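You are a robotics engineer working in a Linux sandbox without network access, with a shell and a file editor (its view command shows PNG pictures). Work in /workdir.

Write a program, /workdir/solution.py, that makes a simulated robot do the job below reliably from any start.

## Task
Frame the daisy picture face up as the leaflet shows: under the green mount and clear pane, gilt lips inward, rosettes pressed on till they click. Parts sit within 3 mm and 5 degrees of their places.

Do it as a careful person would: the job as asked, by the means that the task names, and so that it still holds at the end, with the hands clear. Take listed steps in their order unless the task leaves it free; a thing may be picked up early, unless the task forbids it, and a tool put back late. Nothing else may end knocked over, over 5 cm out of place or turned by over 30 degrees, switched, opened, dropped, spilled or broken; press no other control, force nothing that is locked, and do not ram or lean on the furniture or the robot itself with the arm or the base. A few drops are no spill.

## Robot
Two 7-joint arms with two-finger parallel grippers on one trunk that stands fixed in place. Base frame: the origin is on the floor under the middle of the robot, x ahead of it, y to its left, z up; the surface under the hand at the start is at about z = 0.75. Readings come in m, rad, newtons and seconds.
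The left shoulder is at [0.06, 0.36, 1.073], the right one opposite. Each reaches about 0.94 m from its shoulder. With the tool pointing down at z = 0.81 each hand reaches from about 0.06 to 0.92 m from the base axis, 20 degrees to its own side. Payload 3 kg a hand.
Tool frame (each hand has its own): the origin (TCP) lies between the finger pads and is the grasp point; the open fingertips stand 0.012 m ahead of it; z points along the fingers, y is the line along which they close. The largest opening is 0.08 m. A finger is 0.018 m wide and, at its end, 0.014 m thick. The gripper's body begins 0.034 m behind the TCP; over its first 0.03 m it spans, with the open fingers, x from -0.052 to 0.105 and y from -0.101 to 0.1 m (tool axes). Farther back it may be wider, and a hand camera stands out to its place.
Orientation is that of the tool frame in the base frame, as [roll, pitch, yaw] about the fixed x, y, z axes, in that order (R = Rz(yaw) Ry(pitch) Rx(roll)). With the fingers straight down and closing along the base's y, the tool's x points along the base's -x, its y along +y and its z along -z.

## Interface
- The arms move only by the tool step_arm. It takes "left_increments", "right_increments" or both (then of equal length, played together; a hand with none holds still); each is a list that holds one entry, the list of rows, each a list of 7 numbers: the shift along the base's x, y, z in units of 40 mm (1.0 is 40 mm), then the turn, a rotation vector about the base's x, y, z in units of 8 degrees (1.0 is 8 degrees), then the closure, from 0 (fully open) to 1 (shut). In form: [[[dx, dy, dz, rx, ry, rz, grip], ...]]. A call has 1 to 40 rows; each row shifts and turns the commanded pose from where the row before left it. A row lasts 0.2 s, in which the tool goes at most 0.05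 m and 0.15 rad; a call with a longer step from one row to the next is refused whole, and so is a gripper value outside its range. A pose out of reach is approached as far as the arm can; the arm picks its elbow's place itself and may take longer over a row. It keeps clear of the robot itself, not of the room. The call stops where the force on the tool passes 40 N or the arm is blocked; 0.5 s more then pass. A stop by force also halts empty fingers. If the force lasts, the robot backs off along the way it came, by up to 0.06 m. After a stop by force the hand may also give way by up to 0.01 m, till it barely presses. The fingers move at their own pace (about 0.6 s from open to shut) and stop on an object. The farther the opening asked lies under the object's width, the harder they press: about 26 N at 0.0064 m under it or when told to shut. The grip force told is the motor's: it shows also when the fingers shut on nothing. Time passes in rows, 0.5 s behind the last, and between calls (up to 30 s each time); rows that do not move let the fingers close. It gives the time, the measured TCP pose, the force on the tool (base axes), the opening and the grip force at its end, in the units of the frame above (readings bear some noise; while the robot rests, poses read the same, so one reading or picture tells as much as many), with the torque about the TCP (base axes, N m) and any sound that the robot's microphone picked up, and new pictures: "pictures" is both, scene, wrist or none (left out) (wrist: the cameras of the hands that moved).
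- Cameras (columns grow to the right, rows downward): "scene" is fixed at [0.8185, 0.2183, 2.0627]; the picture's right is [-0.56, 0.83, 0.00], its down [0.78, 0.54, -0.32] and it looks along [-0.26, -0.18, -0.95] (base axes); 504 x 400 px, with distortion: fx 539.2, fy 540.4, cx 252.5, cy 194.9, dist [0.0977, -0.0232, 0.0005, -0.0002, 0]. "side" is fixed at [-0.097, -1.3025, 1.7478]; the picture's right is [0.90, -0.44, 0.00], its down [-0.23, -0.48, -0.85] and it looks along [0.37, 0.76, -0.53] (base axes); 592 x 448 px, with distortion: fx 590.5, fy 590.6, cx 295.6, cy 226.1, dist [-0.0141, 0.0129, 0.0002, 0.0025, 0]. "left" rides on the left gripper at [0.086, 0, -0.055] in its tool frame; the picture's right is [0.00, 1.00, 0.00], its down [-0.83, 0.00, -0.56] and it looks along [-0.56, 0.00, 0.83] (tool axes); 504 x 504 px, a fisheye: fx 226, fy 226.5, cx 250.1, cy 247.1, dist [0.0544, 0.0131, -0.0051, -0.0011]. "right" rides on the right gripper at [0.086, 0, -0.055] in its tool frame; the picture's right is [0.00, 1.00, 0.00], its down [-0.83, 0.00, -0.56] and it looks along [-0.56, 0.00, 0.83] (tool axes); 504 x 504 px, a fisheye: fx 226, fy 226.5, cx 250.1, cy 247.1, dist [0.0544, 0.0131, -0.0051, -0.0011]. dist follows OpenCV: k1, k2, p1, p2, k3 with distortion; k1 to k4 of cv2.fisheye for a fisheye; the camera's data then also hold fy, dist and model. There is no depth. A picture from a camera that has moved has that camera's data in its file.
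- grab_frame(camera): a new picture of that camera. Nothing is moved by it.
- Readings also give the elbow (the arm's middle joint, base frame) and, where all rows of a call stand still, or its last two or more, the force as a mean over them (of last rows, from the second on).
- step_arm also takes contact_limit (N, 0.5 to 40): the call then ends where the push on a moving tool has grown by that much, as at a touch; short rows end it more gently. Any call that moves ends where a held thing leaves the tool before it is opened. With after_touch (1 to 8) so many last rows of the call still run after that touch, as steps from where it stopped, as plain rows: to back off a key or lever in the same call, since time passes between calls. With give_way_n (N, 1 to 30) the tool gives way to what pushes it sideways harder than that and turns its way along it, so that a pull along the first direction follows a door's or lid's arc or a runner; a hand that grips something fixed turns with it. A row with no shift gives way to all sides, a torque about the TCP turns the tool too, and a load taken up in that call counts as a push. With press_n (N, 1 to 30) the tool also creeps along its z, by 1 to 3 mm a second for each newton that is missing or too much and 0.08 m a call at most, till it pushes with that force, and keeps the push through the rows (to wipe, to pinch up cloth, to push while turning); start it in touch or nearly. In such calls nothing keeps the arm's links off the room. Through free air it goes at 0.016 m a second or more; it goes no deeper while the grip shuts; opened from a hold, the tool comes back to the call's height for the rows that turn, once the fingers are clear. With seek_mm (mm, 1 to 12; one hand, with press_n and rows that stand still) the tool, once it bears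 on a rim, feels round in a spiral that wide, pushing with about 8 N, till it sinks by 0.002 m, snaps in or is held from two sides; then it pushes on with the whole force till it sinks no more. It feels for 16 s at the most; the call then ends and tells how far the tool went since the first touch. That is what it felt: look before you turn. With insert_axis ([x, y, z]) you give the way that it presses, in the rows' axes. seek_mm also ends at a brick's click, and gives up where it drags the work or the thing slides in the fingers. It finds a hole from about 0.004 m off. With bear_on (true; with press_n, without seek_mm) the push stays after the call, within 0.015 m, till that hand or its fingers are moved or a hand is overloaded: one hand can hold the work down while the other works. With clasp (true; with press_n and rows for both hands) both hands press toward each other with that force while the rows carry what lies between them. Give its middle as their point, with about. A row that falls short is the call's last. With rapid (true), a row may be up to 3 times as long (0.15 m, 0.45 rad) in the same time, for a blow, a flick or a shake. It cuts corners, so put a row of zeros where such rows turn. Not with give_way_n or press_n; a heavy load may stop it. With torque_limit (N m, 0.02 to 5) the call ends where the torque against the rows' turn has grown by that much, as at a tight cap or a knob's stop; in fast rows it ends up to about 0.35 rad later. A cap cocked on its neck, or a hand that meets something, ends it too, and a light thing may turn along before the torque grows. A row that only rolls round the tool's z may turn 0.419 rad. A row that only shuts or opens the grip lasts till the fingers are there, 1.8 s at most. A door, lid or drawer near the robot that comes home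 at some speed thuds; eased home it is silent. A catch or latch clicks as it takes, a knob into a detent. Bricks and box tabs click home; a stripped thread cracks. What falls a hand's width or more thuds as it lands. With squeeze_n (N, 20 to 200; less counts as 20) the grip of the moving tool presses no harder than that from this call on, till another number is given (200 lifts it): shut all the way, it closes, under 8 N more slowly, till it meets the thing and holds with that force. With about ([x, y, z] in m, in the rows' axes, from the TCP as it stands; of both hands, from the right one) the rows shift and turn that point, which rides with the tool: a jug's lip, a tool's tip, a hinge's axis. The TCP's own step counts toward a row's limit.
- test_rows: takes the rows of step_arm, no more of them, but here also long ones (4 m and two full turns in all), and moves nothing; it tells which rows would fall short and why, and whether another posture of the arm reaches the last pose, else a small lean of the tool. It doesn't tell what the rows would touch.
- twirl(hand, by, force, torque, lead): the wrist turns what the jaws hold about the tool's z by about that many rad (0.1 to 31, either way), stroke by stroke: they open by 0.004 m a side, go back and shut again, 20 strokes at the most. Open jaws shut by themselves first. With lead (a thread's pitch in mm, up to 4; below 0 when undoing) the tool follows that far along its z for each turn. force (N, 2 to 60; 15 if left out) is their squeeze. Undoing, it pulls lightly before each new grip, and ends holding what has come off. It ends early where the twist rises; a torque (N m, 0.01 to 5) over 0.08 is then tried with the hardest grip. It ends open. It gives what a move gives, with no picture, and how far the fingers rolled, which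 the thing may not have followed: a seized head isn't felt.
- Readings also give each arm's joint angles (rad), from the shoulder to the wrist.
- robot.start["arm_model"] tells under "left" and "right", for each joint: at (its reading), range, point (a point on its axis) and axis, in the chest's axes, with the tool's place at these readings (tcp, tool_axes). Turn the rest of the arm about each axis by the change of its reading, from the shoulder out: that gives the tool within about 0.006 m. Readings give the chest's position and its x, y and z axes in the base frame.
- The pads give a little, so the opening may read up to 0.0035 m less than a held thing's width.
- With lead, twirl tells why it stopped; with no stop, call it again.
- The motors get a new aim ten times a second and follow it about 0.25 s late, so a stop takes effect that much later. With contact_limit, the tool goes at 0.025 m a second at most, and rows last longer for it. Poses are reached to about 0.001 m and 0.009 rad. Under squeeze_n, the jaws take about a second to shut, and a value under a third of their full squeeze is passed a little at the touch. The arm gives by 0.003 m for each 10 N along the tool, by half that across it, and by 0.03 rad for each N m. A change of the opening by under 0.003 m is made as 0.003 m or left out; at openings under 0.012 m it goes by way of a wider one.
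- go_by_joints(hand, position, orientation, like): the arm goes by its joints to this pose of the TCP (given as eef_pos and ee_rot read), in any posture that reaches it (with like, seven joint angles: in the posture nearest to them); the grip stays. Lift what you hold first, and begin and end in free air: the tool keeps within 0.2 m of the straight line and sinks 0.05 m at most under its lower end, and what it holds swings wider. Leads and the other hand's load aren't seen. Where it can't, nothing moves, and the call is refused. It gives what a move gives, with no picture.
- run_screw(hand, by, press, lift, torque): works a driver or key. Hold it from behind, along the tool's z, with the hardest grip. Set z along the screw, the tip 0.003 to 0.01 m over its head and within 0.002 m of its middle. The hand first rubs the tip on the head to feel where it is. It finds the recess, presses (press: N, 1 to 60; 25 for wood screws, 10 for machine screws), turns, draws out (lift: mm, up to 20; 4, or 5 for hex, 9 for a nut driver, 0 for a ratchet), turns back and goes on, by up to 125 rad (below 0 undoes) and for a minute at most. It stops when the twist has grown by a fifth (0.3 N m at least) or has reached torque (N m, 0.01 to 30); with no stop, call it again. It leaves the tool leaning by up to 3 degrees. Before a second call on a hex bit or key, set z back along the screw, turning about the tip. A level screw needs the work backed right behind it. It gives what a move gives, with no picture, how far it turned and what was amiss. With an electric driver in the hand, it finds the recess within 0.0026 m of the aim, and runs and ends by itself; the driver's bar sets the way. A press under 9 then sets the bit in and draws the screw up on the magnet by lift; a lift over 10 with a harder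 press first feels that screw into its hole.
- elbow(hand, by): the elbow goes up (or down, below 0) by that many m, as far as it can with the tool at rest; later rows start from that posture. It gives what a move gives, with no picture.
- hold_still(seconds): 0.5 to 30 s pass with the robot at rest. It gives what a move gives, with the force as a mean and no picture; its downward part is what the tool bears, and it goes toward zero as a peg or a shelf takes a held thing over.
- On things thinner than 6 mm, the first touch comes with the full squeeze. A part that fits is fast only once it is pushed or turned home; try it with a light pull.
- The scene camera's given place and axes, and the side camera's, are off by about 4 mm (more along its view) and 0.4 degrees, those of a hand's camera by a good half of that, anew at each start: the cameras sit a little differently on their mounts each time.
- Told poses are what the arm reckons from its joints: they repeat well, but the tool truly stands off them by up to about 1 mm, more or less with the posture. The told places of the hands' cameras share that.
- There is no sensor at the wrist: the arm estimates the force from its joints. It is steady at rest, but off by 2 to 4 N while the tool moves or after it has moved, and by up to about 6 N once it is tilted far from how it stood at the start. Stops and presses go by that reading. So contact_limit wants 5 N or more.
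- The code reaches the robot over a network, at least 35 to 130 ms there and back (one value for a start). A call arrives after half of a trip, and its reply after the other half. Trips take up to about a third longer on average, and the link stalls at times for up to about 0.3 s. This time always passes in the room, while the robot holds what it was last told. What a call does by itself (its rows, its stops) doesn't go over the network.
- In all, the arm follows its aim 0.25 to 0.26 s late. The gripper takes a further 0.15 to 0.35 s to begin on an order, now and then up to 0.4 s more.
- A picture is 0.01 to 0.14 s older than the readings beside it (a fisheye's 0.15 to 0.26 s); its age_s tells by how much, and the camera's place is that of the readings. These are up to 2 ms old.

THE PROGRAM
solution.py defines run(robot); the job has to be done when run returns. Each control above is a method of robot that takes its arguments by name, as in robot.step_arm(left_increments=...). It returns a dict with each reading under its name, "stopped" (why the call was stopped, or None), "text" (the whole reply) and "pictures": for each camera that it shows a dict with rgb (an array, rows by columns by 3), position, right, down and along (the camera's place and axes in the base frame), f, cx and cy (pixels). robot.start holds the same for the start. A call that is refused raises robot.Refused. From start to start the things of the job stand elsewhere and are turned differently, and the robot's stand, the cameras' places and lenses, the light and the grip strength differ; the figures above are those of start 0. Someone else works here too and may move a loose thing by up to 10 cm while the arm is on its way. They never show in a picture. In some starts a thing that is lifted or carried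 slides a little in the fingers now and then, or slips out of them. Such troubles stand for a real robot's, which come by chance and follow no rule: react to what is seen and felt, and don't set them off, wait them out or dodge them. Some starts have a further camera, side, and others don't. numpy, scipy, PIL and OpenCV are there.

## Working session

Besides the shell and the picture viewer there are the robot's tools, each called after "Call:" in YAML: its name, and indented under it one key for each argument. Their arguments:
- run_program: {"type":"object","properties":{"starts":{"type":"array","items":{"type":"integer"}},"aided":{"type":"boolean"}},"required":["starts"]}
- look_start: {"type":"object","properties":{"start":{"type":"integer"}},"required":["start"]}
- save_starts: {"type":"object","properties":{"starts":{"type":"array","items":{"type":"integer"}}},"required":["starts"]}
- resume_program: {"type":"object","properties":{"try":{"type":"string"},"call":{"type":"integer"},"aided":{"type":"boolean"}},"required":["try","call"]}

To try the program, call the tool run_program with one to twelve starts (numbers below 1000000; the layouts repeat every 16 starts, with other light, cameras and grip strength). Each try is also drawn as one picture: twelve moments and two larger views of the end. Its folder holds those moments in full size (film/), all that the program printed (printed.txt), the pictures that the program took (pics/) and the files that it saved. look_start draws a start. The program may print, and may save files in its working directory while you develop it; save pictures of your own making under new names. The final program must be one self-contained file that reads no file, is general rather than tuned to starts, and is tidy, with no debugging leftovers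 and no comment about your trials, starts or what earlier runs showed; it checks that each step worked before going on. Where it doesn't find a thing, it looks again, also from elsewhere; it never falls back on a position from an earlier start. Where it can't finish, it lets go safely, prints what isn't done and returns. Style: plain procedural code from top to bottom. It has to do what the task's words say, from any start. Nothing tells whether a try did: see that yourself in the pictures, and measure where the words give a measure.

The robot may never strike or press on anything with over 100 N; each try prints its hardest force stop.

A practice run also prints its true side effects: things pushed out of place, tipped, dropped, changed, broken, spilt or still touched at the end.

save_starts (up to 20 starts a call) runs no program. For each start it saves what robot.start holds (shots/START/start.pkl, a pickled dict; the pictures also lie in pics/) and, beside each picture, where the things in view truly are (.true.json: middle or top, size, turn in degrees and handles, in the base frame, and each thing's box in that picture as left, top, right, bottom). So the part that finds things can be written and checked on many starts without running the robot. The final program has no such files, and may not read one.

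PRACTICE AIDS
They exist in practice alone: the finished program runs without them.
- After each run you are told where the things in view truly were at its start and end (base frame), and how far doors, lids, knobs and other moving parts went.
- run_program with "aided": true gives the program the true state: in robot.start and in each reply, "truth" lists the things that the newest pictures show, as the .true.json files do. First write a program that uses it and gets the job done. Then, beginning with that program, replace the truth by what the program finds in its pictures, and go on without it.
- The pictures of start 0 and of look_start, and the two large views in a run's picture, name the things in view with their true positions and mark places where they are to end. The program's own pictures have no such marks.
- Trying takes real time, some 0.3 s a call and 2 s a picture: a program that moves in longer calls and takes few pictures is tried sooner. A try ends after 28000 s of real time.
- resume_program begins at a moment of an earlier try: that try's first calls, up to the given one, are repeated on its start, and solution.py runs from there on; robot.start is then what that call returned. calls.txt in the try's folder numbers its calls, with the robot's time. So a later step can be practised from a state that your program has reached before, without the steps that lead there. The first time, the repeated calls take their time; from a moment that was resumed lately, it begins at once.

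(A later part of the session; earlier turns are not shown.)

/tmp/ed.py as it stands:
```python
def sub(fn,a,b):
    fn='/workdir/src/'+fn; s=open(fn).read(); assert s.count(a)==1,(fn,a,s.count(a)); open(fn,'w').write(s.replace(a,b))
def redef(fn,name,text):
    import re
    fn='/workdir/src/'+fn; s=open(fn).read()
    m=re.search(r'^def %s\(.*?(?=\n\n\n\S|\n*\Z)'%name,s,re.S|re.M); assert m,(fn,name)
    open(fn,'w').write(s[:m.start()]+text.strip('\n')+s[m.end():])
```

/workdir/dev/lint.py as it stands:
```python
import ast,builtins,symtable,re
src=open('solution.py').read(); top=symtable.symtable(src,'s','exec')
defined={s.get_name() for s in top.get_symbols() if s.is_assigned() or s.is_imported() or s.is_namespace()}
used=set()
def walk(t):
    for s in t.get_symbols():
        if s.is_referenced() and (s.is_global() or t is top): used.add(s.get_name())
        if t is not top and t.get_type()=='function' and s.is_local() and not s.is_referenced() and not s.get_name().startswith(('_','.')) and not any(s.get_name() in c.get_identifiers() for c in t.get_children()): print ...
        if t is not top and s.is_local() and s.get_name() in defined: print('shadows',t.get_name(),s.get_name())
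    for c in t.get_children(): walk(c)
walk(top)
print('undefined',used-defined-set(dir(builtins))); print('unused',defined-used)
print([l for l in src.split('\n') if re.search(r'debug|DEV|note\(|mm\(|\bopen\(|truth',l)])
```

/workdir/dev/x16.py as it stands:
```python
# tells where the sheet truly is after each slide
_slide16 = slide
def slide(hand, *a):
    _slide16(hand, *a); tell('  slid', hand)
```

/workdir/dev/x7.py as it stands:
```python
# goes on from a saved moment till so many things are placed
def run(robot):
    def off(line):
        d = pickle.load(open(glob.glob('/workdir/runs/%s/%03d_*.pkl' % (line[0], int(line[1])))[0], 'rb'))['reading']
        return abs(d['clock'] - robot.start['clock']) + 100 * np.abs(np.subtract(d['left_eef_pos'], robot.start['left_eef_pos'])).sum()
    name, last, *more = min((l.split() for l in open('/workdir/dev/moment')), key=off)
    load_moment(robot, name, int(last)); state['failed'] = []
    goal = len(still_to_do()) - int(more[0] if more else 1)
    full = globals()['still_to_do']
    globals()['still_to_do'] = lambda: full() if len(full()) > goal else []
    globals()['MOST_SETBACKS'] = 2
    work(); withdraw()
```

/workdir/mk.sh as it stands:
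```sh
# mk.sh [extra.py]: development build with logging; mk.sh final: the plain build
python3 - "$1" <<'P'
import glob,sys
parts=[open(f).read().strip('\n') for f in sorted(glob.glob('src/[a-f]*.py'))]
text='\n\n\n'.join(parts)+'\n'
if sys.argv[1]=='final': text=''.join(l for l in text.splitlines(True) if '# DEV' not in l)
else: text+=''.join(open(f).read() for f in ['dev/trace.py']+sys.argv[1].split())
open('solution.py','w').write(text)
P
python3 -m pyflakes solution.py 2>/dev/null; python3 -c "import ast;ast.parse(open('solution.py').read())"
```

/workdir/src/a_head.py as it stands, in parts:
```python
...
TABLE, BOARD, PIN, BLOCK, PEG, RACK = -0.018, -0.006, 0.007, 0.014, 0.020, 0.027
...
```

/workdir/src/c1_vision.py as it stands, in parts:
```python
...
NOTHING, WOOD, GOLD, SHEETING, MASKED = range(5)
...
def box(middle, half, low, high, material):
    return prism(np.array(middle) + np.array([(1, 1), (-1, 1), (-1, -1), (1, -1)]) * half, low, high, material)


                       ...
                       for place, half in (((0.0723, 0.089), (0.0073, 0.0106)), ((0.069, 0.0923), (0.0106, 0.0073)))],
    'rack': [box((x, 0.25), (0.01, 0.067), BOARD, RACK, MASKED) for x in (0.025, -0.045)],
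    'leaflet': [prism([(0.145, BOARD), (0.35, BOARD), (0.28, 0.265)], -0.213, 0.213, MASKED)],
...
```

```bash
cd /workdir && cat src/f_job.py; cat dev/t21.py; ls runs | tail -12; ls runs/070*; tail -40 runs/070*/log.txt
```

```text
# ---------------------------------------------------------------- the rails and the rosettes

def check_held(hand, part):
    _, width, thickness = SIZE[part['kind']]
    if not (thickness if is_tilted(part) else width) - 0.004 < width_held(hand) < width + 0.004:
        set_opening(hand, approach_opening(part['kind']))
        raise Setback(f"the fingers did not shut on the {part['kind']}")


def pick_up(plan):
    """Takes the part and lifts it; gives the height to carry it at."""
    hand, part, grasp = plan['hand'], plan['part'], plan['grasp']
    position, attitude = grasp['position'], (grasp['yaw'], 0, 0)
    set_opening(hand, approach_opening(part['kind']))
    above = np.array([*position[:2], part['p'][2] + half_height(part) + TIP + 0.006])
    travel(hand, above + 0.015 * UP, grasp['yaw'])
    move(hand, (above, attitude), step=0.005, contact_limit=8)
    settle(hand, above, attitude)
    move(hand, (position, attitude), step=0.003, contact_limit=8)
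    if tool(hand)[0][2] > position[2] + max(0.002, grasp['depth'] - 0.009):
        raise Setback(f"the fingers met something beside the {part['kind']}")
    set_opening(hand, 0)
    check_held(hand, part)
    plan['grasp'] = grasp = dict(grasp, position=np.array([*position[:2], tool(hand)[0][2]]))
    height = carry_height(part, grasp)
    shift(hand, (height - position[2]) * UP, step=0.01)
    return height


def carry(hand, position, yaw, height):
    """Takes what the hand holds to over a place."""
    move(hand, *route(tool(hand)[0], attitude_of(hand)[0], np.array([*position[:2], height]), yaw, height), step=0.025)


def let_go(hand, kind):
    set_opening(hand, approach_opening(kind))
    shift(hand, 0.035 * UP, step=0.012)


def set_down(hand, kind, position, yaw, height):
    carry(hand, position, yaw, height)
    move(hand, (position + 0.01 * UP, (yaw, 0, 0)), step=0.008)
    move(hand, (position - 0.006 * UP, (yaw, 0, 0)), step=0.0015, contact_limit=5)
    let_go(hand, kind)


def put_down(plan, height):
    """Lays the held part on a free spot of the board."""
    part = plan['part']
    goal, yaw = carried_to(part, plan['grasp'], plan['point'], plan['turn'])
    set_down(plan['hand'], part['kind'], goal + (half_height(part) - SIZE[part['kind']][2] / 2) * UP, yaw, height)
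    part.update(p=plan['point'], R=turned(plan['turn'] + heading(part['R'][:, 0])), seen_by=set())


def lay_down(plan):
    put_down(plan, pick_up(plan))


def turn_over(plan):
    """Holds a part out sideways, takes it over from the far side with the other hand, and lays it down face up."""
    part, giver, taker = plan['part'], plan['hand'], plan['then']['hand']
    pick_up(plan)
    holds = {giver: plan['grasp'], taker: plan['then']['grasp']}
    offsets = {hand: tool_axes((grasp['yaw'], 0, 0)).T @ (part['p'] - grasp['position']) for hand, grasp in holds.items()}
    crossed = 45 if part['kind'] == 'rosette' else 0
    facing = {hand: (0, crossed * SIDE[hand], -90 * SIDE[hand]) for hand in HANDS}
    meeting, opening = np.array([state['frame'][0][0] - 0.04, 0, level(0.17)]), approach_opening(part['kind']) + 0.008
    carry(giver, meeting, 0, meeting[2])
    move(giver, (meeting, facing[giver]), turn=5)
    settle(giver, meeting, facing[giver])
    position = meeting + tool_axes(facing[giver]) @ offsets[giver] - tool_axes(facing[taker]) @ offsets[taker]
    apart = {hand: np.array([0, 0.1 * SIDE[hand], 0]) for hand in HANDS}
    state['parked'][taker] = False
    move(taker, (position + 2 * apart[taker], facing[taker], opening), (position + 0.3 * apart[taker], facing[taker]))
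    move(taker, (position, facing[taker]), step=0.004, contact_limit=9)
    set_opening(taker, 0)
    note('  handover', mm(tool(taker)[0] - position), mm(width_held(taker)), state['reading'][taker + '_contact_force'])  # DEV
    taken = abs(width_held(taker) - SIZE[part['kind']][1]) < 0.004
    holder, idle = (taker, giver) if taken else (giver, taker)
    set_opening(idle, opening)
    shift(idle, 0.3 * apart[idle], step=0.005)
    shift(idle, apart[idle])
    call_on(holder)
    move(holder, (meeting, (0, 0, 0)), turn=5)
    put_down(dict(plan['then'], hand=holder, grasp=holds[holder]), level(0.08))


def drag(plan):
    part, grasp = plan['part'], plan['grasp']
    slide(plan['hand'], grasp['position'] - TIP * UP, plan['path'], (grasp['yaw'], 0, 0), plan['opening'], plan['step'])
    part.update(p=plan['point'], seen_by=set())
    state['failed'].append((plan['hand'], grasp))


def lower_rail(plan, held):
    """Lowers one end between the corner blocks, draws it up to its block, levels the rail and sets it on its pins."""
    hand, seat, length = plan['hand'], plan['seat'], SIZE[plan['part']['kind']][0]
    centre, axes = from_frame(seat[:3]), turned(frame_yaw() + seat[3])
    end = 1 if held[1][:, 0] @ held[0] <= 0 else -1
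    heel = np.array([end * length / 2, 0, -0.007])

    def pose(gap, height, raised=0.0):
        tilted = axes @ turned(0, end * np.degrees(raised / length))
        return hand_for(held, centre + axes @ (heel + [end * (0.0005 - gap), 0, height]) - tilted @ heel, tilted)

    move(hand, pose(0.0045, PEG + 0.004, 0.013), step=0.005, turn=3)
    settle(hand, *pose(0.0045, PEG + 0.004, 0.013))
    if not comes_down(hand, pose(0.0045, BLOCK - 0.003, 0.013), 0.002):
        return False
    move(hand, pose(-0.0015, BLOCK - 0.003, 0.013), pose(-0.0015, BLOCK - 0.003), pose(0.0005, BLOCK - 0.004), step=0.0015, turn=1)
    lowest = max(0.0, len(SHEETS) * SHEET[2] + 0.0005 - (pose(0.0005, 0)[0][2] - TIP - level(0)))
    return comes_down(hand, pose(0.0005, lowest), 0.001)


def press_rosette(plan, held):
    """Sets the rosette on its peg and presses it till it clicks."""
    hand = plan['hand']
    attitude = (attitude_of(hand)[0], 0, 0)
    position = from_frame(plan['seat'][:3]) - tool_axes(attitude) @ held[0]
    state['clicked'] = False
    move(hand, (position + 0.012 * UP, attitude), step=0.005)
    settle(hand, position + 0.012 * UP, attitude)
    move(hand, (position - 0.002 * UP, attitude), step=0.001, contact_limit=6)
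    if not state['clicked']:
        play(hand, [[0.0] * 6 + [1.0]] * 5, press_n=28, seek_mm=4)
    return state['clicked']


def is_home(plan, yaw):
    """Feels whether a part is down on its seat, and if so counts it as done."""
    part, seat = plan['part'], plan['seat']
    if abs(feel_height(plan['hand'], from_frame(seat[:3]) + SIZE[part['kind']][2] / 2 * UP, yaw)) > 0.002:
        return False
    state['free'][part['kind']].remove(seat)
    state['loose'] = [other for other in state['loose'] if other is not part]
    return True


def put_on(plan):
    """Brings a part to its seat and feels that it is down; one that will not go on is put back."""
    hand, part, kind = plan['hand'], plan['part'], plan['part']['kind']
    height = pick_up(plan)
    position, yaw = carried_to(part, plan['grasp'], plan['point'], plan['turn'])
    for _ in range(3):
        carry(hand, position, yaw, height)
        if (press_rosette if kind == 'rosette' else lower_rail)(plan, look_at_held(plan)):
            break
    else:
        set_down(hand, kind, plan['grasp']['position'], plan['grasp']['yaw'], height)
        raise Setback(f'the {kind} does not go on')
    let_go(hand, kind)
    if not is_home(plan, yaw):
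        raise Setback(f'the {kind} is not down on its seat')


def press_home(plan):
    """Presses on a rosette that has come to sit on its peg."""
    hand, position, yaw = plan['hand'], plan['grasp']['position'], plan['grasp']['yaw']
    set_opening(hand, 0)
    travel(hand, position + 0.025 * UP, yaw)
    move(hand, (position - 0.003 * UP, (yaw, 0, 0)), step=0.0015, contact_limit=6)
    play(hand, [[0.0] * 6 + [1.0]] * 10, press_n=28)
    shift(hand, 0.03 * UP, step=0.012)
    if not is_home(plan, yaw):
        plan['part'].update(pressed=True, seen_by=set())


def fit_next(kind):
    """Takes one step toward seating the parts of one kind."""
    plan = choose(kind)
    state['failed'].append((plan['hand'], plan['grasp']))
    if plan['hand'] in plan['part']['seen_by']:
        plan['action'](plan)
        untwist()
    else:
        look_at_part(plan['hand'], plan['part'], plan['grasp'])
    state['failed'].pop()


# ---------------------------------------------------------------- the job

def withdraw():
    """Sets down whatever is still held, lets go and takes the hands away."""
    for hand in HANDS:
        if state['parked'][hand]:
            continue
        try:
            if state['opening'][hand] == 0 and width_held(hand) > 0.001:
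                shift(hand, (level(TABLE) + TIP - tool(hand)[0][2]) * UP, step=0.004, contact_limit=5)
                set_opening(hand, width_held(hand) + 0.008)
            park(hand)
        except (Setback, state['robot'].Refused) as setback:
            print('While withdrawing:', setback)


def still_to_do():
    sheets = [name for name, _ in SHEETS[state['laid']:]]
    return sheets + [kind for kind, seats in state['free'].items() for _ in seats]


def next_step():
    if 'right' not in state['frames']:
        find_frame('right')
    elif 'left' not in state['frames']:
        find_frame('left')
    elif state['upset']:
        check_frame()
        state.update(upset=False, surveyed=False)
    elif state['laid'] < len(SHEETS):
        put_in_sheet()
        untwist()
    elif not state['surveyed']:
        survey()
        untwist()
    else:
        fit_next(still_to_do()[0])


def work():
    """Goes on step by step, looking afresh after each setback, till the job is done or too much has gone wrong."""
    setbacks = 0
    for _ in range(MOST_STEPS):
        if not still_to_do() or setbacks > MOST_SETBACKS:
            return
        try:
            next_step()
        except (Setback, state['robot'].Refused) as setback:
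            print('Setback:', setback)
            setbacks += 1
            state['upset'] = True
            withdraw()


def run(robot):
    state.update(robot=robot, reading=robot.start, opening=dict.fromkeys(HANDS, WIDE), parked=dict.fromkeys(HANDS, False),
                 clicked=False, mount={}, board_colour={}, frame=None, frames={}, laid=0, surveyed=False, upset=False,
                 loose=[], failed=[], free={kind: list(seats) for kind, seats in SEATS.items()})
    work()
    withdraw()
    print('Not put in place: ' + ', '.join(still_to_do()) if still_to_do() else 'The picture is framed.')
# the recovery planner on recorded poses of fallen sheets (no arm check)
exec(open('dev/vt.py').read())
import multiprocessing as mp,copy,os,re
def cases():
    out=[]
    for run in sorted(glob.glob('runs/0[1-9]*')):
        if not os.path.exists(run+'/log.txt'): continue
        fs=sorted(glob.glob(run+'/*_find_fallen_sheet.pkl'))
        first=[]
        for l in open(run+'/log.txt'):
            m=re.match(r'\s*([\d.]+)\s+fallen ([\d.]+) [\d.]+ \[(.*)\] \[(.*)\]',l)
            if m and float(m[2])>0.8 and fs and (int(run[5:8])>28 or not first):
                first.append(1)
                f=min(fs,key=lambda f:abs(pickle.load(open(f,'rb'))['reading']['clock']-float(m[1])))
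                v=np.array([float(x) for x in m[3].replace(',',' ').split()+m[4].split()])
                if not any(np.abs(v-o[1]).max()<6 for o in out): out.append((f,v))
    return out
def one(a):
    f,v=a; d=pickle.load(open(f,'rb')); state.update(copy.deepcopy(d['state'])); state['failed']=[]; t0=time.time()
    pose=from_frame(v[:3]/1000),turned(*v[3:]); pose=pose[0],pose[1]@turned(0 if pose[1][0,0]>0 else 180)
    s='%s L%d %s: '%(f[5:].split('/')[0],state['laid'],np.round(v).astype(int).tolist())
    if in_pocket(*pose): return s+'in pocket'
    for name,g in (('home',pushes_home(*pose)),('scoop',scoops(*pose)),('nudge',nudges(*pose)),('nudge2',nudges(*pose,1)),('unsure',scoops(*pose,sure=False))):
        p=next(g,None)
        if p: return s+'%s %s %s %.0fs'%(name,p['hand'],p.get('option') or (np.round(np.array(p['slide'][1][-1])*1e3).tolist(),np.round(to_frame(p['slide'][0])*1e3).tolist(),np.round(p['slide'][2]).tolist()),time.time()-t0)
    return s+'NONE %.0fs'%(time.time()-t0)
if __name__=='__main__':
    with mp.Pool(os.cpu_count()) as P:
        for s in P.imap(one,cases()): print(s,flush=True)
061_start153
061_start154
061_start156
062_start147
063_start147
064_start147
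065_start147
066_start147
067_start147
068_start147
069_start147
070_start147
000_check_frame.pkl
001_check_frame.pkl
002_find_racked_sheet.pkl
003_find_racked_sheet.pkl
004_find_racked_sheet.pkl
005_find_fallen_sheet.pkl
006_find_fallen_sheet.pkl
007_find_fallen_sheet.pkl
008_check_frame.pkl
009_check_frame.pkl
010_find_fallen_sheet.pkl
011_find_fallen_sheet.pkl
012_find_fallen_sheet.pkl
013_check_frame.pkl
014_check_frame.pkl
015_find_fallen_sheet.pkl
016_find_fallen_sheet.pkl
017_find_fallen_sheet.pkl
018_find_fallen_sheet.pkl
019_find_fallen_sheet.pkl
020_find_fallen_sheet.pkl
021_check_frame.pkl
022_check_frame.pkl
023_find_racked_sheet.pkl
024_find_racked_sheet.pkl
025_find_racked_sheet.pkl
026_find_fallen_sheet.pkl
027_find_fallen_sheet.pkl
028_find_fallen_sheet.pkl
029_find_fallen_sheet.pkl
030_find_fallen_sheet.pkl
031_find_fallen_sheet.pkl
032_check_frame.pkl
033_check_frame.pkl
034_find_racked_sheet.pkl
035_find_racked_sheet.pkl
036_find_racked_sheet.pkl
037_find_fallen_sheet.pkl
038_find_fallen_sheet.pkl
039_find_fallen_sheet.pkl
040_find_fallen_sheet.pkl
041_find_fallen_sheet.pkl
042_find_fallen_sheet.pkl
043_look_at_held_sheet.pkl
044_check_sheet_laid.pkl
calls.txt
film
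film.png
log.txt
pics
printed.txt
solution.py
 274.8   fallen 0.87 0 [-11.4, 194.1, 13.7] [ 0.2  0.2 12.7]
 287.7   plan left [[-41.0, -0.1, 0.0]] [ 90. -32.   0.] [8.4, 271.2, 28.0] 0
 330.4    touch slide [-0.2, 0.1, 14.2] [2.2, -1.1, 3.8]
 345.9   follow [-0.2, -0.2, -0.0] -0.00 166
 349.0   follow [0.4, 0.3, -0.0] 0.03 151
 360.5   fallen 0.86 0 [-45.7, 196.1, 13.6] [ 0.2 -0.1 13. ]
 379.1   fallen 0.87 0 [-45.7, 196.0, 13.9] [ 0.2 -0.  13.1]
 403.0   plan right 90 [90, 0.05, 1, 42, 0.018, True, 0.0] [ 90. -13. -48.]
 417.1    free take_fallen [-0.2, -0.1, -0.7] [-0.8, -1.4, 0.4]
 427.1   swung 0.0
 429.9 RAISE next_step Setback('the fingers did not shut on the sheet')
 440.7   follow [-0.3, -0.1, 0.0] 0.01 160
 443.6   follow [-0.0, 0.1, 0.0] 0.02 155
 454.1 racked False
 463.9   fallen 0.86 0 [-47.0, 193.0, 13.6] [ 1.  -0.4 12.6]
 482.2   fallen 0.88 0 [-46.9, 192.9, 14.0] [ 1.1 -0.2 12.8]
 505.3    refused left [492.2, 120.2, 814.4] [-90.   0.  36.] 22 (row 3: the arm would meet the robot's body; short by 0.019 m and 0.14 rad; another postur
 505.3    refused left [492.2, 120.2, 814.4] [-90.   0.  36.] 22 (row 3: joint 4 at its end (1 is at the shoulder); short by 0.052 m and 0.401 rad; another
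 505.3    refused right [492.2, 95.0, 814.4] [ 90.   0. -36.] 22 (row 4: the arm would meet the other arm; short by 0.141 m and 0.0 rad; another posture of
 505.3    refused left [492.2, 95.0, 814.4] [-90.   0.  36.] 22 (row 3: the arm would meet the robot's body; short by 0.051 m and 0.367 rad; another postu
 505.3    refused left [492.2, 120.2, 814.4] [-90.   0.  36.] 22 (row 3: joint 4 at its end (1 is at the shoulder); short by 0.025 m and 0.192 rad; another
 505.3   plan right 90 [90, 0.025, 1, 54, 0.012, True, 0.0] [ 91. -13. -36.]
 521.5    free take_fallen [0.2, 0.1, -0.0] [-1.1, -2.4, 0.8]
 534.2   swung 0.0
 537.0 RAISE next_step Setback('the fingers did not shut on the sheet')
 552.7   follow [-0.1, -0.5, -0.0] -0.01 164
 555.6   follow [0.3, 0.5, 0.0] -0.01 157
 566.5 racked False
 576.3   fallen 0.85 0 [-36.4, 193.7, 23.0] [ 0.4 24.7  0.8]
 595.0   fallen 0.86 0 [-36.4, 193.4, 23.1] [ 0.5 24.3  1.2]
 618.9   plan right 90 [90, 0.0, 1, 18, 0.018, True, 0.0] [ 90.  -1. -48.]
 631.5    free take_fallen [-0.1, 0.0, 0.1] [-1.4, -3.3, 1.6]
 637.2   swung 1.5
 649.4   sheet in hand 0.90 [1.2, -4.5, -0.3] [ 0.1  0.1 -0.8] [0.6, -0.0, -0.1]
 659.0    free stand_in_pocket [-0.0, -0.2, 0.6] [-2.9, -3.3, 1.3]
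 699.6   felt 0.0
 707.5   felt 0.2
 711.6   twist -0.0 0.94
 711.6   twist -0.1 0.95
 711.6   follow [0.1, 0.1, 0.0] -0.02 137
```

```bash
cd /workdir && cp -r src old/src_070 && python3 - <<'E'
exec(open('/tmp/ed.py').read())
sub('c1_vision.py',"[box((x, 0.25), (0.01, 0.067), BOARD, RACK, MASKED) for x in (0.025, -0.045)]","[box((x, 0.251), (0.007, 0.065), BOARD, RACK, MASKED) for x in (0.028, -0.051)]")
E
sh mk.sh "dev/x4.py dev/x7.py dev/x16.py"; awk 'length>132 && !/# DEV/ {print FILENAME": "FNR": "length}' src/*.py; python3 dev/lint.py; time python3 dev/t21.py
```

```text
src/e_sheets.py: 159: 133
shadows clear_of_leaflet x
shadows clear_of_leaflet y
unused local prism start
shadows prism corner
shadows prism side
shadows box half
unused local drum middle
unused local drum radius
unused local rail_shape length
unused local fingers_at shape
unused local fingers_at position
unused local fingers_at axes
unused local fingers_at opening
shadows fingers_at side
shadows grid half
shadows grid x
shadows grid y
unused local trace_edges bodies
unused local fit others
unused local fit moved
shadows fit place
unused local bars_in middle
unused local bars_in yaw
unused local bars_in turn
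shadows bars_in half
shadows spot_rails side
unused local spot_rosettes points
shadows shows_pin_hole half
unused local round_sheet inset
unused local round_sheet along
shadows resting corner
shadows unlikeliness x
shadows unlikeliness y
unused local fit_part point
unused local fit_part axes
unused local add_parts kind
shadows find_frame x
shadows find_frame y
unused local follow_frame by
unused local follow_frame turn
shadows find_racked_sheet x
shadows find_racked_sheet y
shadows find_fallen_sheet x
shadows find_fallen_sheet y
unused local fit_held_sheet view
unused local fit_held_sheet middle
unused local fit_held_sheet axes
unused local fit_held_sheet edge
unused local fit_held_sheet doubt
shadows fit_held_sheet x
shadows fit_held_sheet y
shadows look_at_held_sheet x
shadows survey x
shadows survey y
shadows look_at_held half
shadows rectangle half
shadows heights_at half
unused local obstacles but
shadows obstacles x
shadows obstacles y
shadows obstacles half
unused local grasps across
shadows grasps side
shadows free_spots x
shadows free_spots y
shadows free_spots half
shadows strokes place
shadows genexpr place
shadows sliding_paths end
shadows sliding_paths x
shadows sliding_paths y
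shadows over_pocket x
shadows over_pocket y
shadows over_pocket corner
shadows pose x
shadows pose y
shadows passes end
unused local lies_flat top
shadows lies_flat x
shadows lies_flat y
shadows pressing_spots side
shadows nudges end
unused local turn_over crossed
shadows lower_rail end
shadows genexpr x
shadows mm x
unused local lambda a
unused local lambda r
unused local lambda a
unused local lambda r
unused local lambda a
unused local lambda s
unused local lambda r
unused local lambda r
unused local lambda g
shadows lambda _n
unused local lambda r
unused local lambda robot
shadows load_moment run
unused local load_moment last
unused local tell name
unused local tell name
undefined {'F0'}
unused {'json', 'BAND', 'run', 'watch', 'PIN', 'moment_of'}
["    state['debug'] = (traced, misfit(guess, edges), guess[6] * scale[6])  # DEV", "    state['debug2'] = np.sort(-rating.max(axis=1))  # DEV", "    state['debug3'] = [round(found[0], 2) for found in fits]  # DEV", "        note('  fallen', '%.2f 0' % share, *([mm(to_frame(middle)), np.round(Rotation.from_matrix(axes).as_euler('ZYX', degrees=True), 1)] if share else []))  # DEV", "        note('  sheet in hand', '%.2f' % share, mm(turned(-edge) @ expected[1].T @ (middle - offset - expected[0])), np.round(Rotation.from_matrix(expected[1].T @ own).as_rotvec(degrees=True), 1), mm(offset))  # DEV", "                    plan['option'] = [edge, float(np.round(offset, 3)), facing, angle, bite, bool(stopped), float(np.round(np.linalg.norm(slack), 3))]  # DEV", "    if 'tell' in globals(): tell('swung', hand)  # DEV", "    note('  swung', mm(width_held(hand)))  # DEV", "        note('  plan', plan['hand'], *([mm(plan['slide'][1]), np.round(plan['slide'][2]), mm(to_frame(plan['slide'][0])), plan['slide'][3]] if 'slide' in plan else [plan['edge'],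 plan['option'], np.round(plan['swing'][0][1])]))  # DEV", "        note('  twist', '%.1f %.2f' % (heading(axes[:, 0]) - frame_yaw(), share))  # DEV", "    note('  handover', mm(tool(taker)[0] - position), mm(width_held(taker)), state['reading'][taker + '_contact_force'])  # DEV", 'def note(*a):', "    LOG.append('%6.1f ' % state['reading']['clock'] + ' '.join(str(x) for x in a)); open('log.txt', 'w').write('\\n'.join(LOG)+'\\n')", 'def mm(x): return np.round(np.asarray(x)*1000, 1).tolist()', "def desc(p): return '%s %s yaw %.0f lean %.0f sh %.2f' % (p['kind'], mm(to_frame(p['p'])), heading(p['R'][:, 0]), lean(p), p.get('share', 0))", "            if not getattr(e, 'noted', 0): e.noted = 1; note('RAISE', name, repr(e)[:200])", "        if extra: note('   TEXT', caller(), extra)", "    keep = {k: copy.deepcopy(v) for k, v in state.items() if k not in ('robot', 'reading', 'debug')}", "    pickle.dump(dict(pic=r['pictures'][hand], hand=hand, reading={k: v for k, v in state['reading'].items() if k not in ('pictures', 'truth')}, truth=r.get('truth'), state=keep), open('%03d_%s.pkl' % (NPIC[0], caller()), 'wb')); NPIC[0] += 1", "    if 'contact_limit' in k and caller() != 'feel_height': note('   touch' if r else '   free', caller(), mm(tool(hand)[0]-way[-1][0]), state['reading'][hand+'_contact_force'])", "wrap('feel_height', after=lambda r, *a: note('  felt', mm(r)))", "wrap('find_frame', after=lambda r, h: note('frame', h, mm(state['frame'][0]), '%.2f' % frame_yaw(), mm(state['mount'][h][:3])))", "wrap('follow_frame', before=lambda *a: globals().update(F0=state['frame']), after=lambda r, *a: note('  follow', mm(state['frame'][0]-F0[0]), '%.2f' % frame_yaw(), len(state['debug'][1])))", "wrap('find_racked_sheet', after=lambda r, s: note('racked', r is not None and (mm(to_frame(r[0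])), round(lean({'R': r[1]}), 1))))", "wrap('survey', after=lambda r: note('survey', *['\\n         '+desc(p) for p in state['loose']]))", "wrap('look_at_part', after=lambda r, h, p, g: note('close', h, desc(p)))", "wrap('look_at_held', after=lambda r, pl: note('  held', mm(r[0]), 'vs plan', mm(r[0]-tool_axes((pl['grasp']['yaw'], 0, 0)).T@(pl['part']['p']-pl['grasp']['position'])), np.round(Rotation.from_matrix(DOWN@r[1]).as_euler('ZYX', degrees=True), 1)))", "    wrap(_n, before=lambda pl, _n=_n: note('PLAN', _n, pl['hand'], pl['part']['kind'], pl.get('seat'), mm(pl['grasp']['position']-pl['part']['p']), round(pl['grasp']['yaw']), round(wrapped(pl['turn']))))", "wrap('run', after=lambda r, robot: note('END', still_to_do()))", "    if 'fall short' in t: note('   refused', hand, mm(way[-1][0]), np.round(way[-1][1]), len(way), t[t.find('(') :][:90].replace('\\n', ' '))", "        d = pickle.load(open(f, 'rb')); state.update(d['state'], reading=d['reading'], robot=robot); state.setdefault('upset', False)", "    t = [(mm(to_frame(t['centre'])), t['yaw'], t['tilt'], t['foot_top_z']) for t in r.get('truth') or [] if t['name'] == name]", "    print(what, t, *([mm(width_held(hand)), state['reading'][hand + '_contact_force']] if hand else []))", "    t = [(mm(to_frame(t['centre'])), t['yaw'] + 90, t['tilt'], mm(np.subtract(t['foot_top_z'], level(0)))) for t in r.get('truth') or [] if t['name'] == name]", '    if t: print(what, *t[0], *([mm(to_frame(tool(hand)[0])), mm(width_held(hand))] if hand else []))', "        d = pickle.load(open(glob.glob('/workdir/runs/%s/%03d_*.pkl' % (line[0], int(line[1])))[0], 'rb'))['reading']", "    return min((l.split() for l in open('/workdir/dev/moment')), key=off)", "        d = pickle.load(open(glob.glob('/workdir/runs/%s/%03d_*.pkl' % (line[0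], int(line[1])))[0], 'rb'))['reading']", "    name, last, *more = min((l.split() for l in open('/workdir/dev/moment')), key=off)"]
018_start15 L2 [-8, 183, 26, -1, 0, 16]: scoop left [0, 0.0, 1, 24, 0.018, True, 0.003] 0s
018_start16 L2 [7, 386, 6, -5, 0, -17]: nudge left ([40.0, -48.0, 0.0], [-20.0, 312.0, 28.0], [85.0, 0.0, 0.0]) 54s
018_start19 L1 [5, 192, 22, 1, 9, 10]: nudge left ([-0.0, 14.0, 0.0], [5.0, 120.0, 8.0], [-90.0, 0.0, 0.0]) 6s
018_start20 L1 [-12, 260, 98, 0, 0, 56]: unsure right [90, 0.0, 1, 36, 0.018, False, 0.0] 12s
018_start23 L0 [-10, 228, 104, 0, 0, 65]: unsure left [0, 0.0, 1, 36, 0.018, False, 0.0] 11s
018_start27 L0 [12, 119, 22, -6, -4, 11]: nudge left ([2.0, 16.0, 0.0], [5.0, 46.0, 9.0], [-95.0, 0.0, 0.0]) 3s
018_start28 L0 [-9, 181, 38, 0, 0, 31]: unsure right [90, 0.025, 1, 30, 0.018, False, 0.0] 1s
019_start15 L0 [5, 185, 38, -6, 0, 31]: unsure right [90, 0.05, 1, 24, 0.007, False, 0.0] 4s
019_start20 L2 [-1, -1, 6, 0, 0, 0]: in pocket
019_start27 L1 [-30, 194, 20, 4, -10, 10]: nudge left ([-14.0, -1.0, -0.0], [-22.0, 121.0, 8.0], [-84.0, 0.0, 0.0]) 9s
019_start28 L0 [15, 114, 18, -13, -5, 8]: nudge left ([-8.0, -5.0, 0.0], [-0.0, 42.0, 8.0], [-102.0, 0.0, 0.0]) 2s
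020_start0 L0 [0, 65, 13, 0, 0, 8]: home left ([1.0, -67.0, 0.0], [0.0, -8.0, 3.0], [-90.0, 0.0, 0.0]) 0s
020_start1 L2 [0, 15, 10, 0, 0, 4]: home left ([-0.0, -17.0, 0.0], [0.0, -59.0, 5.0], [-90.0, 0.0, 0.0]) 0s
020_start15 L1 [21, 54, 12, -7, -4, 3]: nudge left ([6.0, 48.0, 0.0], [11.0, -19.0, 8.0], [-97.0, 0.0, 0.0]) 6s
020_start2 L0 [8, 25, 12, -4, -7, 2]: nudge left ([29.0, -2.0, 0.0], [-46.0, 29.0, 6.0], [356.0, 0.0, 0.0]) 15s
020_start3 L1 [-6, 170, 100, 1, 0, -68]: scoop left [180, 0.0, 1, 0, 0.018, True, 0.0] 0s
021_start109 L1 [0, 3, 13, 0, 0, 4]: home left ([-0.0, -5.0, 0.0], [-2.0, -71.0, 8.0], [-90.0, 0.0, 0.0]) 0s
021_start118 L1 [-35, 203, 21, 4, -11, 9]: nudge left ([-10.0, -12.0, 0.0], [-27.0, 130.0, 9.0], [-84.0, 0.0, 0.0]) 6s
033_start2 L0 [7, 11, 12, -3, 0, 7]: scoop left [0, 0.0, 1, 48, 0.007, True, 0.003] 2s
034_start14 L2 [13, 14, 12, 0, -1, 7]: nudge left ([21.0, 21.0, 0.0], [14.0, -59.0, 3.0], [-90.0, 0.0, 0.0]) 5s
034_start14 L2 [13, -1, 5, 0, 0, 0]: NONE 7s
035_start15 L1 [23, 64, 11, -7, -3, 4]: nudge2 left ([-2.0, -17.0, 0.0], [13.0, -9.0, 7.0], [-97.0, 0.0, 0.0]) 23s
035_start15 L1 [28, 82, 12, -10, -3, 5]: nudge left ([3.0, 15.0, 0.0], [15.0, 9.0, 6.0], [-100.0, 0.0, 0.0]) 3s
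037_start118 L1 [-38, 197, 20, -2, -9, 10]: nudge left ([-5.0, 6.0, -0.0], [-38.0, 124.0, 6.0], [-91.0, 0.0, 0.0]) 4s
037_start118 L1 [-28, 196, 20, -7, -8, 12]: nudge left ([-15.0, 2.0, -0.0], [-34.0, 123.0, 6.0], [-95.0, 0.0, 0.0]) 4s
037_start118 L1 [-27, 190, 28, -2, 0, 24]: nudge left ([-16.0, 1.0, -0.0], [-29.0, 122.0, -2.0], [-92.0, 0.0, 0.0]) 3s
040_start15 L1 [28, 96, 12, -8, -5, -8]: scoop left [180, 0.0, 1, 36, 0.007, True, 0.003] 1s
041_start118 L1 [-46, 201, 13, -4, 0, 13]: scoop right [90, 0.05, 1, 48, 0.018, True, 0.0] 1s
041_start118 L1 [-35, 195, 23, 0, 26, 0]: scoop right [90, 0.0, 1, 12, 0.018, True, 0.0] 0s
061_start147 L1 [-12, 218, 14, 0, 0, 13]: nudge2 left ([0.0, -25.0, -0.0], [-12.0, 146.0, -3.0], [-90.0, 0.0, 0.0]) 34s
061_start147 L1 [-3, 206, 23, -6, 12, 10]: nudge left ([1.0, 6.0, 0.0], [-13.0, 134.0, 10.0], [82.0, 0.0, 0.0]) 4s
061_start147 L1 [13, 204, 21, -2, 11, 9]: nudge left ([-16.0, 0.0, 0.0], [8.0, 132.0, 9.0], [86.0, 0.0, 0.0]) 3s
061_start147 L1 [31, 206, 14, -2, 0, 13]: nudge2 left ([-0.0, -14.0, -0.0], [29.0, 134.0, -3.0], [-92.0, 0.0, 0.0]) 26s
070_start147 L1 [-11, 194, 14, 0, 0, 13]: nudge left ([-34.0, -35.0, 0.0], [-12.0, 271.0, 28.0], [90.0, -32.0, 0.0]) 34s
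070_start147 L1 [-47, 193, 14, 1, 0, 13]: scoop right [90, 0.05, 1, 42, 0.018, True, 0.003] 1s
real	2m39.995s
user	4m43.843s
sys	0m0.788s
```

```bash
cd /workdir && python3 dev/at.py 061_start147:13 && cat dev/at.py && cat dev/x4.py dev/x7.py dev/x16.py; sed -n 159p src/e_sheets.py
```

```text
061_start147 call 88 runs/061_start147/013_check_frame.pkl
# at.py run:picture[:things] ...: prepares resumes at those pictures
import sys,glob,pickle
for a in sys.argv[1:]:
    run,n=a.split(':')[:2]
    f=glob.glob('runs/%s/%03d_*.pkl'%(run,int(n)))[0]; t=pickle.load(open(f,'rb'))['reading']['clock']
    calls=[l.split() for l in open('runs/%s/calls.txt'%run) if 'grab_frame' in l]
    c=min((c for c in calls if float(c[1])>=t-0.06),key=lambda c:float(c[1])); print(run,'call',c[0],f)
open('dev/moment','w').write('\n'.join(a.replace(':',' ') for a in sys.argv[1:]))
# resume harness: loads the state saved with the last pictures of a try
import glob, json
def load_moment(robot, run, last):
    fs = [f for f in sorted(glob.glob('/workdir/runs/%s/*.pkl' % run)) if int(f.split('/')[-1][:3]) <= last][-3:]
    views = []
    for f in fs:
        d = pickle.load(open(f, 'rb')); state.update(d['state'], reading=d['reading'], robot=robot); state.setdefault('upset', False)
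        state['frames'] = {h: (p[0], turned(heading(p[1][:, 0]))) for h, p in state['frames'].items()}; state['frame'] = state['frame'][0], turned(frame_yaw())
        views.append(balance(make_view(d['hand'], d['pic'])))
    state['reading'] = robot.hold_still(seconds=0.5)
    return views
def tell(what, hand=None):
    r = state['robot'].grab_frame(camera='scene')
    name = ('finished daisy picture', 'window mount', 'acrylic pane')[min(state['laid'], 2)]
    t = [(mm(to_frame(t['centre'])), t['yaw'], t['tilt'], t['foot_top_z']) for t in r.get('truth') or [] if t['name'] == name]
    print(what, t, *([mm(width_held(hand)), state['reading'][hand + '_contact_force']] if hand else []))
def watch(hand, point, yaw):
    state['parked'][hand] = False
    move(hand, (point, (yaw, 0, 0), WIDE))
def tell(what, hand=None):
    r = state['robot'].grab_frame(camera=hand or 'scene')
    name = ('finished daisy picture', 'window mount', 'acrylic pane')[min(state['laid'], 2)]
    t = [(mm(to_frame(t['centre'])), t['yaw'] + 90, t['tilt'], mm(np.subtract(t['foot_top_z'], level(0)))) for t in r.get('truth') or [] if t['name'] == name]
    if t: print(what, *t[0], *([mm(to_frame(tool(hand)[0])), mm(width_held(hand))] if hand else []))
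def moment_of(robot):
    def off(line):
        d = pickle.load(open(glob.glob('/workdir/runs/%s/%03d_*.pkl' % (line[0], int(line[1])))[0], 'rb'))['reading']
        return abs(d['clock'] - robot.start['clock']) + 100 * np.abs(np.subtract(d['left_eef_pos'], robot.start['left_eef_pos'])).sum()
    return min((l.split() for l in open('/workdir/dev/moment')), key=off)
# goes on from a saved moment till so many things are placed
def run(robot):
    def off(line):
        d = pickle.load(open(glob.glob('/workdir/runs/%s/%03d_*.pkl' % (line[0], int(line[1])))[0], 'rb'))['reading']
        return abs(d['clock'] - robot.start['clock']) + 100 * np.abs(np.subtract(d['left_eef_pos'], robot.start['left_eef_pos'])).sum()
    name, last, *more = min((l.split() for l in open('/workdir/dev/moment')), key=off)
    load_moment(robot, name, int(last)); state['failed'] = []
    goal = len(still_to_do()) - int(more[0] if more else 1)
    full = globals()['still_to_do']
    globals()['still_to_do'] = lambda: full() if len(full()) > goal else []
    globals()['MOST_SETBACKS'] = 2
    work(); withdraw()

# tells where the sheet truly is after each slide
_slide16 = slide
def slide(hand, *a):
    _slide16(hand, *a); tell('  slid', hand)
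    for edge, offset, facing, angle, bite in sorted(options, key=lambda option: option[3] + 300 * abs(option[1]) - 2500 * option[4]):
```

```bash
cd /workdir && python3 - <<'E'
exec(open('/tmp/ed.py').read())
sub('e_sheets.py',"""    for edge, offset, facing, angle, bite in sorted(options, key=lambda option: option[3] + 300 * abs(option[1]) - 2500 * option[4]):
""","""    options.sort(key=lambda option: option[3] + 300 * abs(option[1]) - 2500 * option[4])
    for edge, offset, facing, angle, bite in options:
""")
E
sh mk.sh "dev/x4.py dev/x7.py dev/x16.py"; grep -n "fallen\|Setback\|RAISE" runs/021_start118/log.txt runs/019_start16/log.txt runs/020_start12/log.txt runs/021_start109/log.txt | head -30; ls runs/021_start118/*.pkl | head -30
```

```text
runs/021_start118/log.txt:15: 149.4 RAISE move Setback('the part slipped out of the fingers')
runs/021_start118/log.txt:19: 179.0   fallen 0.98 0.99 [-35.1, 202.7, 20.9] [  4.  -11.2   9.1]
runs/021_start118/log.txt:20: 186.9 RAISE next_step Setback('there is no way to take the fallen sheet')
runs/021_start118/log.txt:24: 242.2   fallen 0.97 0.99 [-35.1, 203.0, 20.6] [  4.  -10.9   9.2]
runs/021_start118/log.txt:29: 304.3   fallen 0.91 0.99 [-45.5, 199.2, 13.3] [-0.   0.1 12.9]
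runs/021_start118/log.txt:31: 330.1    free take_fallen [-0.4, -0.5, -0.4] [-2.4, -0.6, -1.8]
runs/021_start118/log.txt:38: 398.8 RAISE next_step Setback('the mount does not lie flat in the pocket')
runs/021_start118/log.txt:42: 432.0   fallen 0.75 0.58 [-3.3, -0.6, 11.0] [-2.9  3.6  0.2]
runs/021_start118/log.txt:47: 487.3   fallen 0.94 0.68 [-23.9, -0.8, 12.1] [-1.6  6.1 -0.6]
runs/021_start118/log.txt:49: 512.0    free take_fallen [-0.4, -0.7, 0.3] [-1.5, -0.7, -0.4]
runs/021_start118/log.txt:51: 514.4    TEXT take_fallen ['stopped in row 5 (right hand): the held thing left the tool; the commanded pose is now the measured one']
runs/021_start118/log.txt:52: 514.4 RAISE move Setback('the part slipped out of the fingers')
runs/021_start118/log.txt:56: 548.0   fallen 0.94 0.62 [-3.5, -1.2, 11.5] [-1.5  2.4  0. ]
runs/021_start118/log.txt:61: 593.0   fallen 0.96 0.65 [-25.6, -1.4, 12.1] [-0.7  6.1 -0.3]
runs/021_start118/log.txt:63: 614.9    free take_fallen [-0.1, 0.3, -0.3] [-0.5, 3.7, 0.3]
runs/021_start118/log.txt:75: 717.1 RAISE next_step Setback('the sheet does not show in the fingers')
runs/021_start118/log.txt:80: 753.2   fallen 0.97 0.41 [0.0, 0.0, 5.7] [-0.  -0.4 -0. ]
runs/021_start118/log.txt:81: 753.2   fallen 0.98 0.41 [0.1, 0.0, 5.8] [-0.  -0.3 -0. ]
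runs/021_start118/log.txt:82: 753.2   fallen 0.97 0.41 [0.1, 0.0, 5.8] [-0.  -0.2 -0. ]
runs/021_start118/log.txt:83: 767.1   fallen 0.98 0.41 [0.3, -0.6, 4.9] [ 0.  -0.1  0.4]
runs/021_start118/log.txt:84: 767.1   fallen 0.98 0.41 [0.3, -0.6, 4.9] [ 0.  -0.1  0.4]
runs/021_start118/log.txt:85: 767.1   fallen 0.98 0.41 [0.3, -0.6, 4.9] [ 0.  -0.   0.4]
runs/021_start118/log.txt:107: 884.4 RAISE look_at_part Setback('the long rail is not where it was seen')
runs/019_start16/log.txt:23: 234.6 RAISE move Setback('the part slipped out of the fingers')
runs/019_start16/log.txt:25: 259.7   fallen 0.93 0.79 [8.3, 391.4, 6.2] [ -6.3  -0.1 -16.2]
runs/019_start16/log.txt:27: 279.8    free take_fallen [1.0, -0.5, -0.0] [-1.1, 1.9, 0.9]
runs/020_start12/log.txt:16: 159.3 RAISE move Setback('the part slipped out of the fingers')
runs/020_start12/log.txt:18: 185.0   fallen 0.96 0.78 [-10.3, 259.1, 98.3] [-0.1  0.1 55.6]
runs/020_start12/log.txt:20: 208.3    free take_fallen [0.7, 0.1, -0.1] [6.7, -1.4, 3.2]
runs/021_start109/log.txt:8:  84.9 RAISE move Setback('the part slipped out of the fingers')
runs/021_start118/000_find_frame.pkl
runs/021_start118/001_find_frame.pkl
runs/021_start118/002_find_frame.pkl
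runs/021_start118/003_find_frame.pkl
runs/021_start118/004_find_frame.pkl
runs/021_start118/005_find_frame.pkl
runs/021_start118/006_find_frame.pkl
runs/021_start118/007_find_frame.pkl
runs/021_start118/008_find_racked_sheet.pkl
runs/021_start118/009_look_at_held_sheet.pkl
runs/021_start118/010_put_in_sheet.pkl
runs/021_start118/011_find_racked_sheet.pkl
runs/021_start118/012_check_frame.pkl
runs/021_start118/013_check_frame.pkl
runs/021_start118/014_find_racked_sheet.pkl
runs/021_start118/015_find_racked_sheet.pkl
runs/021_start118/016_find_racked_sheet.pkl
runs/021_start118/017_find_fallen_sheet.pkl
runs/021_start118/018_find_fallen_sheet.pkl
runs/021_start118/019_find_fallen_sheet.pkl
runs/021_start118/020_check_frame.pkl
runs/021_start118/021_check_frame.pkl
runs/021_start118/022_find_racked_sheet.pkl
runs/021_start118/023_find_racked_sheet.pkl
runs/021_start118/024_find_racked_sheet.pkl
runs/021_start118/025_find_fallen_sheet.pkl
runs/021_start118/026_find_fallen_sheet.pkl
runs/021_start118/027_find_fallen_sheet.pkl
runs/021_start118/028_check_frame.pkl
runs/021_start118/029_check_frame.pkl
```

Call:
resume_program:
  try: "061_start147"
  call: 88

```text
start 147: the program ran to its end; ended at 1088 s after 350 calls; force stops 0; side effects: none; picture: runs/071_start147/film.png
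truly, at the start (base frame, m): frame back middle [0.525, 0.07, 0.775], turned -90.0 degrees; finished daisy picture middle [0.515, 0.268, 0.851], turned 90.0 degrees; window mount middle [0.515, 0.324, 0.851], turned -90.0 degrees; acrylic pane middle [0.515, 0.368, 0.851], turned 90.0 degrees; long frame rail middle [0.628, -0.239, 0.769], turned 20.0 degrees; long frame rail middle [0.525, -0.165, 0.769], turned -90.0 degrees; short frame rail middle [0.457, -0.152, 0.769], turned -124.0 degrees; short frame rail middle [0.361, -0.208, 0.769], turned 107.0 degrees; corner rosette middle [0.396, 0.233, 0.768], turned 26.0 degrees; corner rosette middle [0.384, -0.022, 0.768], turned -180.0 degrees; corner rosette middle [0.464, -0.067, 0.768], turned 86.0 degrees; corner rosette middle [0.347, -0.114, 0.763], turned -151.0 degrees; leaflet middle [0.772, 0.07, 0.895], turned -90.0 degrees; framing drawing board middle [0.615, 0.07, 0.773], turned -90.0 degrees
truly, at the end (base frame, m): frame back middle [0.525, 0.07, 0.775], turned -90.0 degrees; finished daisy picture middle [0.525, 0.07, 0.769], turned -90.0 degrees; window mount middle [0.525, 0.07, 0.771], turned -90.0 degrees; acrylic pane middle [0.515, 0.373, 0.851], turned -90.0 degrees; long frame rail middle [0.628, -0.239, 0.769], turned 20.0 degrees; long frame rail middle [0.525, -0.165, 0.769], turned -90.0 degrees; short frame rail middle [0.457, -0.152, 0.769], turned -124.0 degrees; short frame rail middle [0.361, -0.208, 0.769], turned 107.0 degrees; corner rosette middle [0.396, 0.233, 0.768], turned 26.0 degrees; corner rosette middle [0.384, -0.022, 0.768], turned -180.0 degrees; corner rosette middle [0.464, -0.067, 0.768], turned 86.0 degrees; corner rosette middle [0.347, -0.114, 0.763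], turned -152.0 degrees; daisy card set middle [0.64, -0.607, 0.759], turned -93.0 degrees; teal gift box left front ear middle [0.659, -0.71, 0.751], turned to 0.0 degrees (shut 90.0, open 0.0); red paint tin middle [0.74, -0.607, 0.76], turned -87.0 degrees
truly, parts that move: teal gift box left front ear turns from 90 (shut) to 0 (open) degrees: 0 at the start, 0 to 0 on the way, 0 at the end
Setback: the fingers did not shut on the sheet
Setback: the fingers did not shut on the sheet
```

```bash
cd /workdir && grep -v "follow\|refused" runs/071_start147/log.txt
```

```text
 185.9 racked False
 195.7   fallen 0.89 0 [-11.7, 217.7, 13.7] [ 0.   0.2 12.9]
 208.2   plan left [[0.0, -25.4, -0.0]] [-90.   0.   0.] [-11.8, 145.6, -2.8] 0.04
 240.8    touch slide [-0.2, 1.1, 12.5] [0.5, 1.1, 1.5]
 267.8   fallen 0.85 0 [-11.7, 196.8, 13.7] [ 0.5  0.7 12.7]
 286.0   fallen 0.85 0 [-12.0, 196.8, 13.7] [ 0.3 -0.2 12.9]
 310.6   plan right 90 [90, 0.05, 1, 48, 0.018, False, 0.0] [ 90. -13. -42.]
 331.5    free take_fallen [1.8, -0.9, -0.4] [-2.8, -2.7, 1.3]
 342.7   swung 0.0
 345.5 RAISE next_step Setback('the fingers did not shut on the sheet')
 370.4 racked False
 380.1   fallen 0.86 0 [6.2, 194.9, 21.1] [-4.5 10.6  9.9]
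 397.9   fallen 0.86 0 [6.1, 194.9, 21.4] [-4.5 10.7  9.8]
 420.2   plan left [[0.6, 7.8, 0.0]] [84.  0.  0.] [-1.9, 122.3, 8.9] 0.04
 436.1    touch slide [0.3, -0.4, 4.0] [1.6, -0.1, 0.1]
 461.4   fallen 0.86 0 [2.2, 197.4, 21.8] [ 0.3 10.1 10.9]
 479.8   fallen 0.86 0 [2.1, 197.2, 21.8] [ 0.3 10.2 10.7]
 503.0   plan left [[-0.0, 9.8, 0.0]] [-92.   0.   0.] [-0.0, 124.5, 8.3] 0.04
 517.8    touch slide [1.2, -0.6, 4.6] [3.1, -1.7, -0.3]
 543.7   fallen 0.87 0 [-1.9, 201.6, 22.3] [ 4.1  9.9 11.5]
 556.0   plan right [[-8.9, -10.3, -0.0]] [92.  0.  0.] [0.8, 129.1, 7.8] 0.04
 599.8    touch slide [-0.4, 0.1, 4.9] [-1.4, -1.4, 2.1]
 629.9   fallen 0.83 0 [-8.9, 196.4, 13.4] [ 4.3 -0.1 12.7]
 648.2   fallen 0.86 0 [-8.8, 196.2, 13.7] [ 4.5  0.5 12.7]
 671.2   plan right 90 [90, 0.025, 1, 48, 0.012, False, 0.0] [ 94. -13. -41.]
 687.9    free take_fallen [-0.3, 0.3, 0.8] [-2.4, -1.6, 1.2]
 698.8   swung 0.0
 701.6 RAISE next_step Setback('the fingers did not shut on the sheet')
 725.7 racked False
 735.5   fallen 0.85 0 [7.2, 190.1, 21.3] [0.8 8.6 9.7]
 754.4   fallen 0.87 0 [7.1, 189.8, 21.5] [0.9 8.5 9.7]
 778.1   plan right [[-0.2, 15.6, 0.0]] [89.  0.  0.] [6.3, 116.8, 9.2] 0.04
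 797.4    touch slide [1.0, 0.5, 3.3] [-0.3, -0.2, 3.6]
 827.1   fallen 0.87 0 [3.9, 201.2, 21.8] [ 5.7  9.9 11.1]
 838.2   plan left [[1.2, -11.9, 0.0]] [-86.   0.   0.] [8.7, 128.7, 7.8] 0.04
 880.1    touch slide [0.2, -0.2, 4.9] [1.0, -0.4, 1.3]
 905.6   fallen 0.89 0 [8.0, 188.9, 28.2] [ 2.4  0.4 23.4]
 919.3   plan left [[11.7, 0.5, -0.0]] [-88.   0.   0.] [10.6, 121.0, -1.2] 0.04
 944.7    touch slide [0.0, 0.9, 13.7] [3.3, -1.0, 0.7]
 971.1   fallen 0.90 0 [17.2, 189.3, 28.0] [ 2.3  0.5 23.1]
 982.8   plan right 90 [90, 0.071, 1, 24, 0.018, False, 0.0] [ 92. -23. -65.]
 999.7    free take_fallen [0.1, 0.3, -0.3] [-3.2, -4.1, 1.7]
1006.6   swung 1.5
1020.3   sheet in hand 0.82 [-5.0, -6.1, 0.1] [ 0.1 -0.  -2.7] [0.6, 0.5, -0.1]
1030.2    free stand_in_pocket [-0.7, 0.1, 1.1] [-1.8, -2.0, 2.4]
1071.7   felt 0.0
1079.4   felt 0.2
1083.5   twist 0.3 0.93
1083.5   twist 0.2 0.96
```

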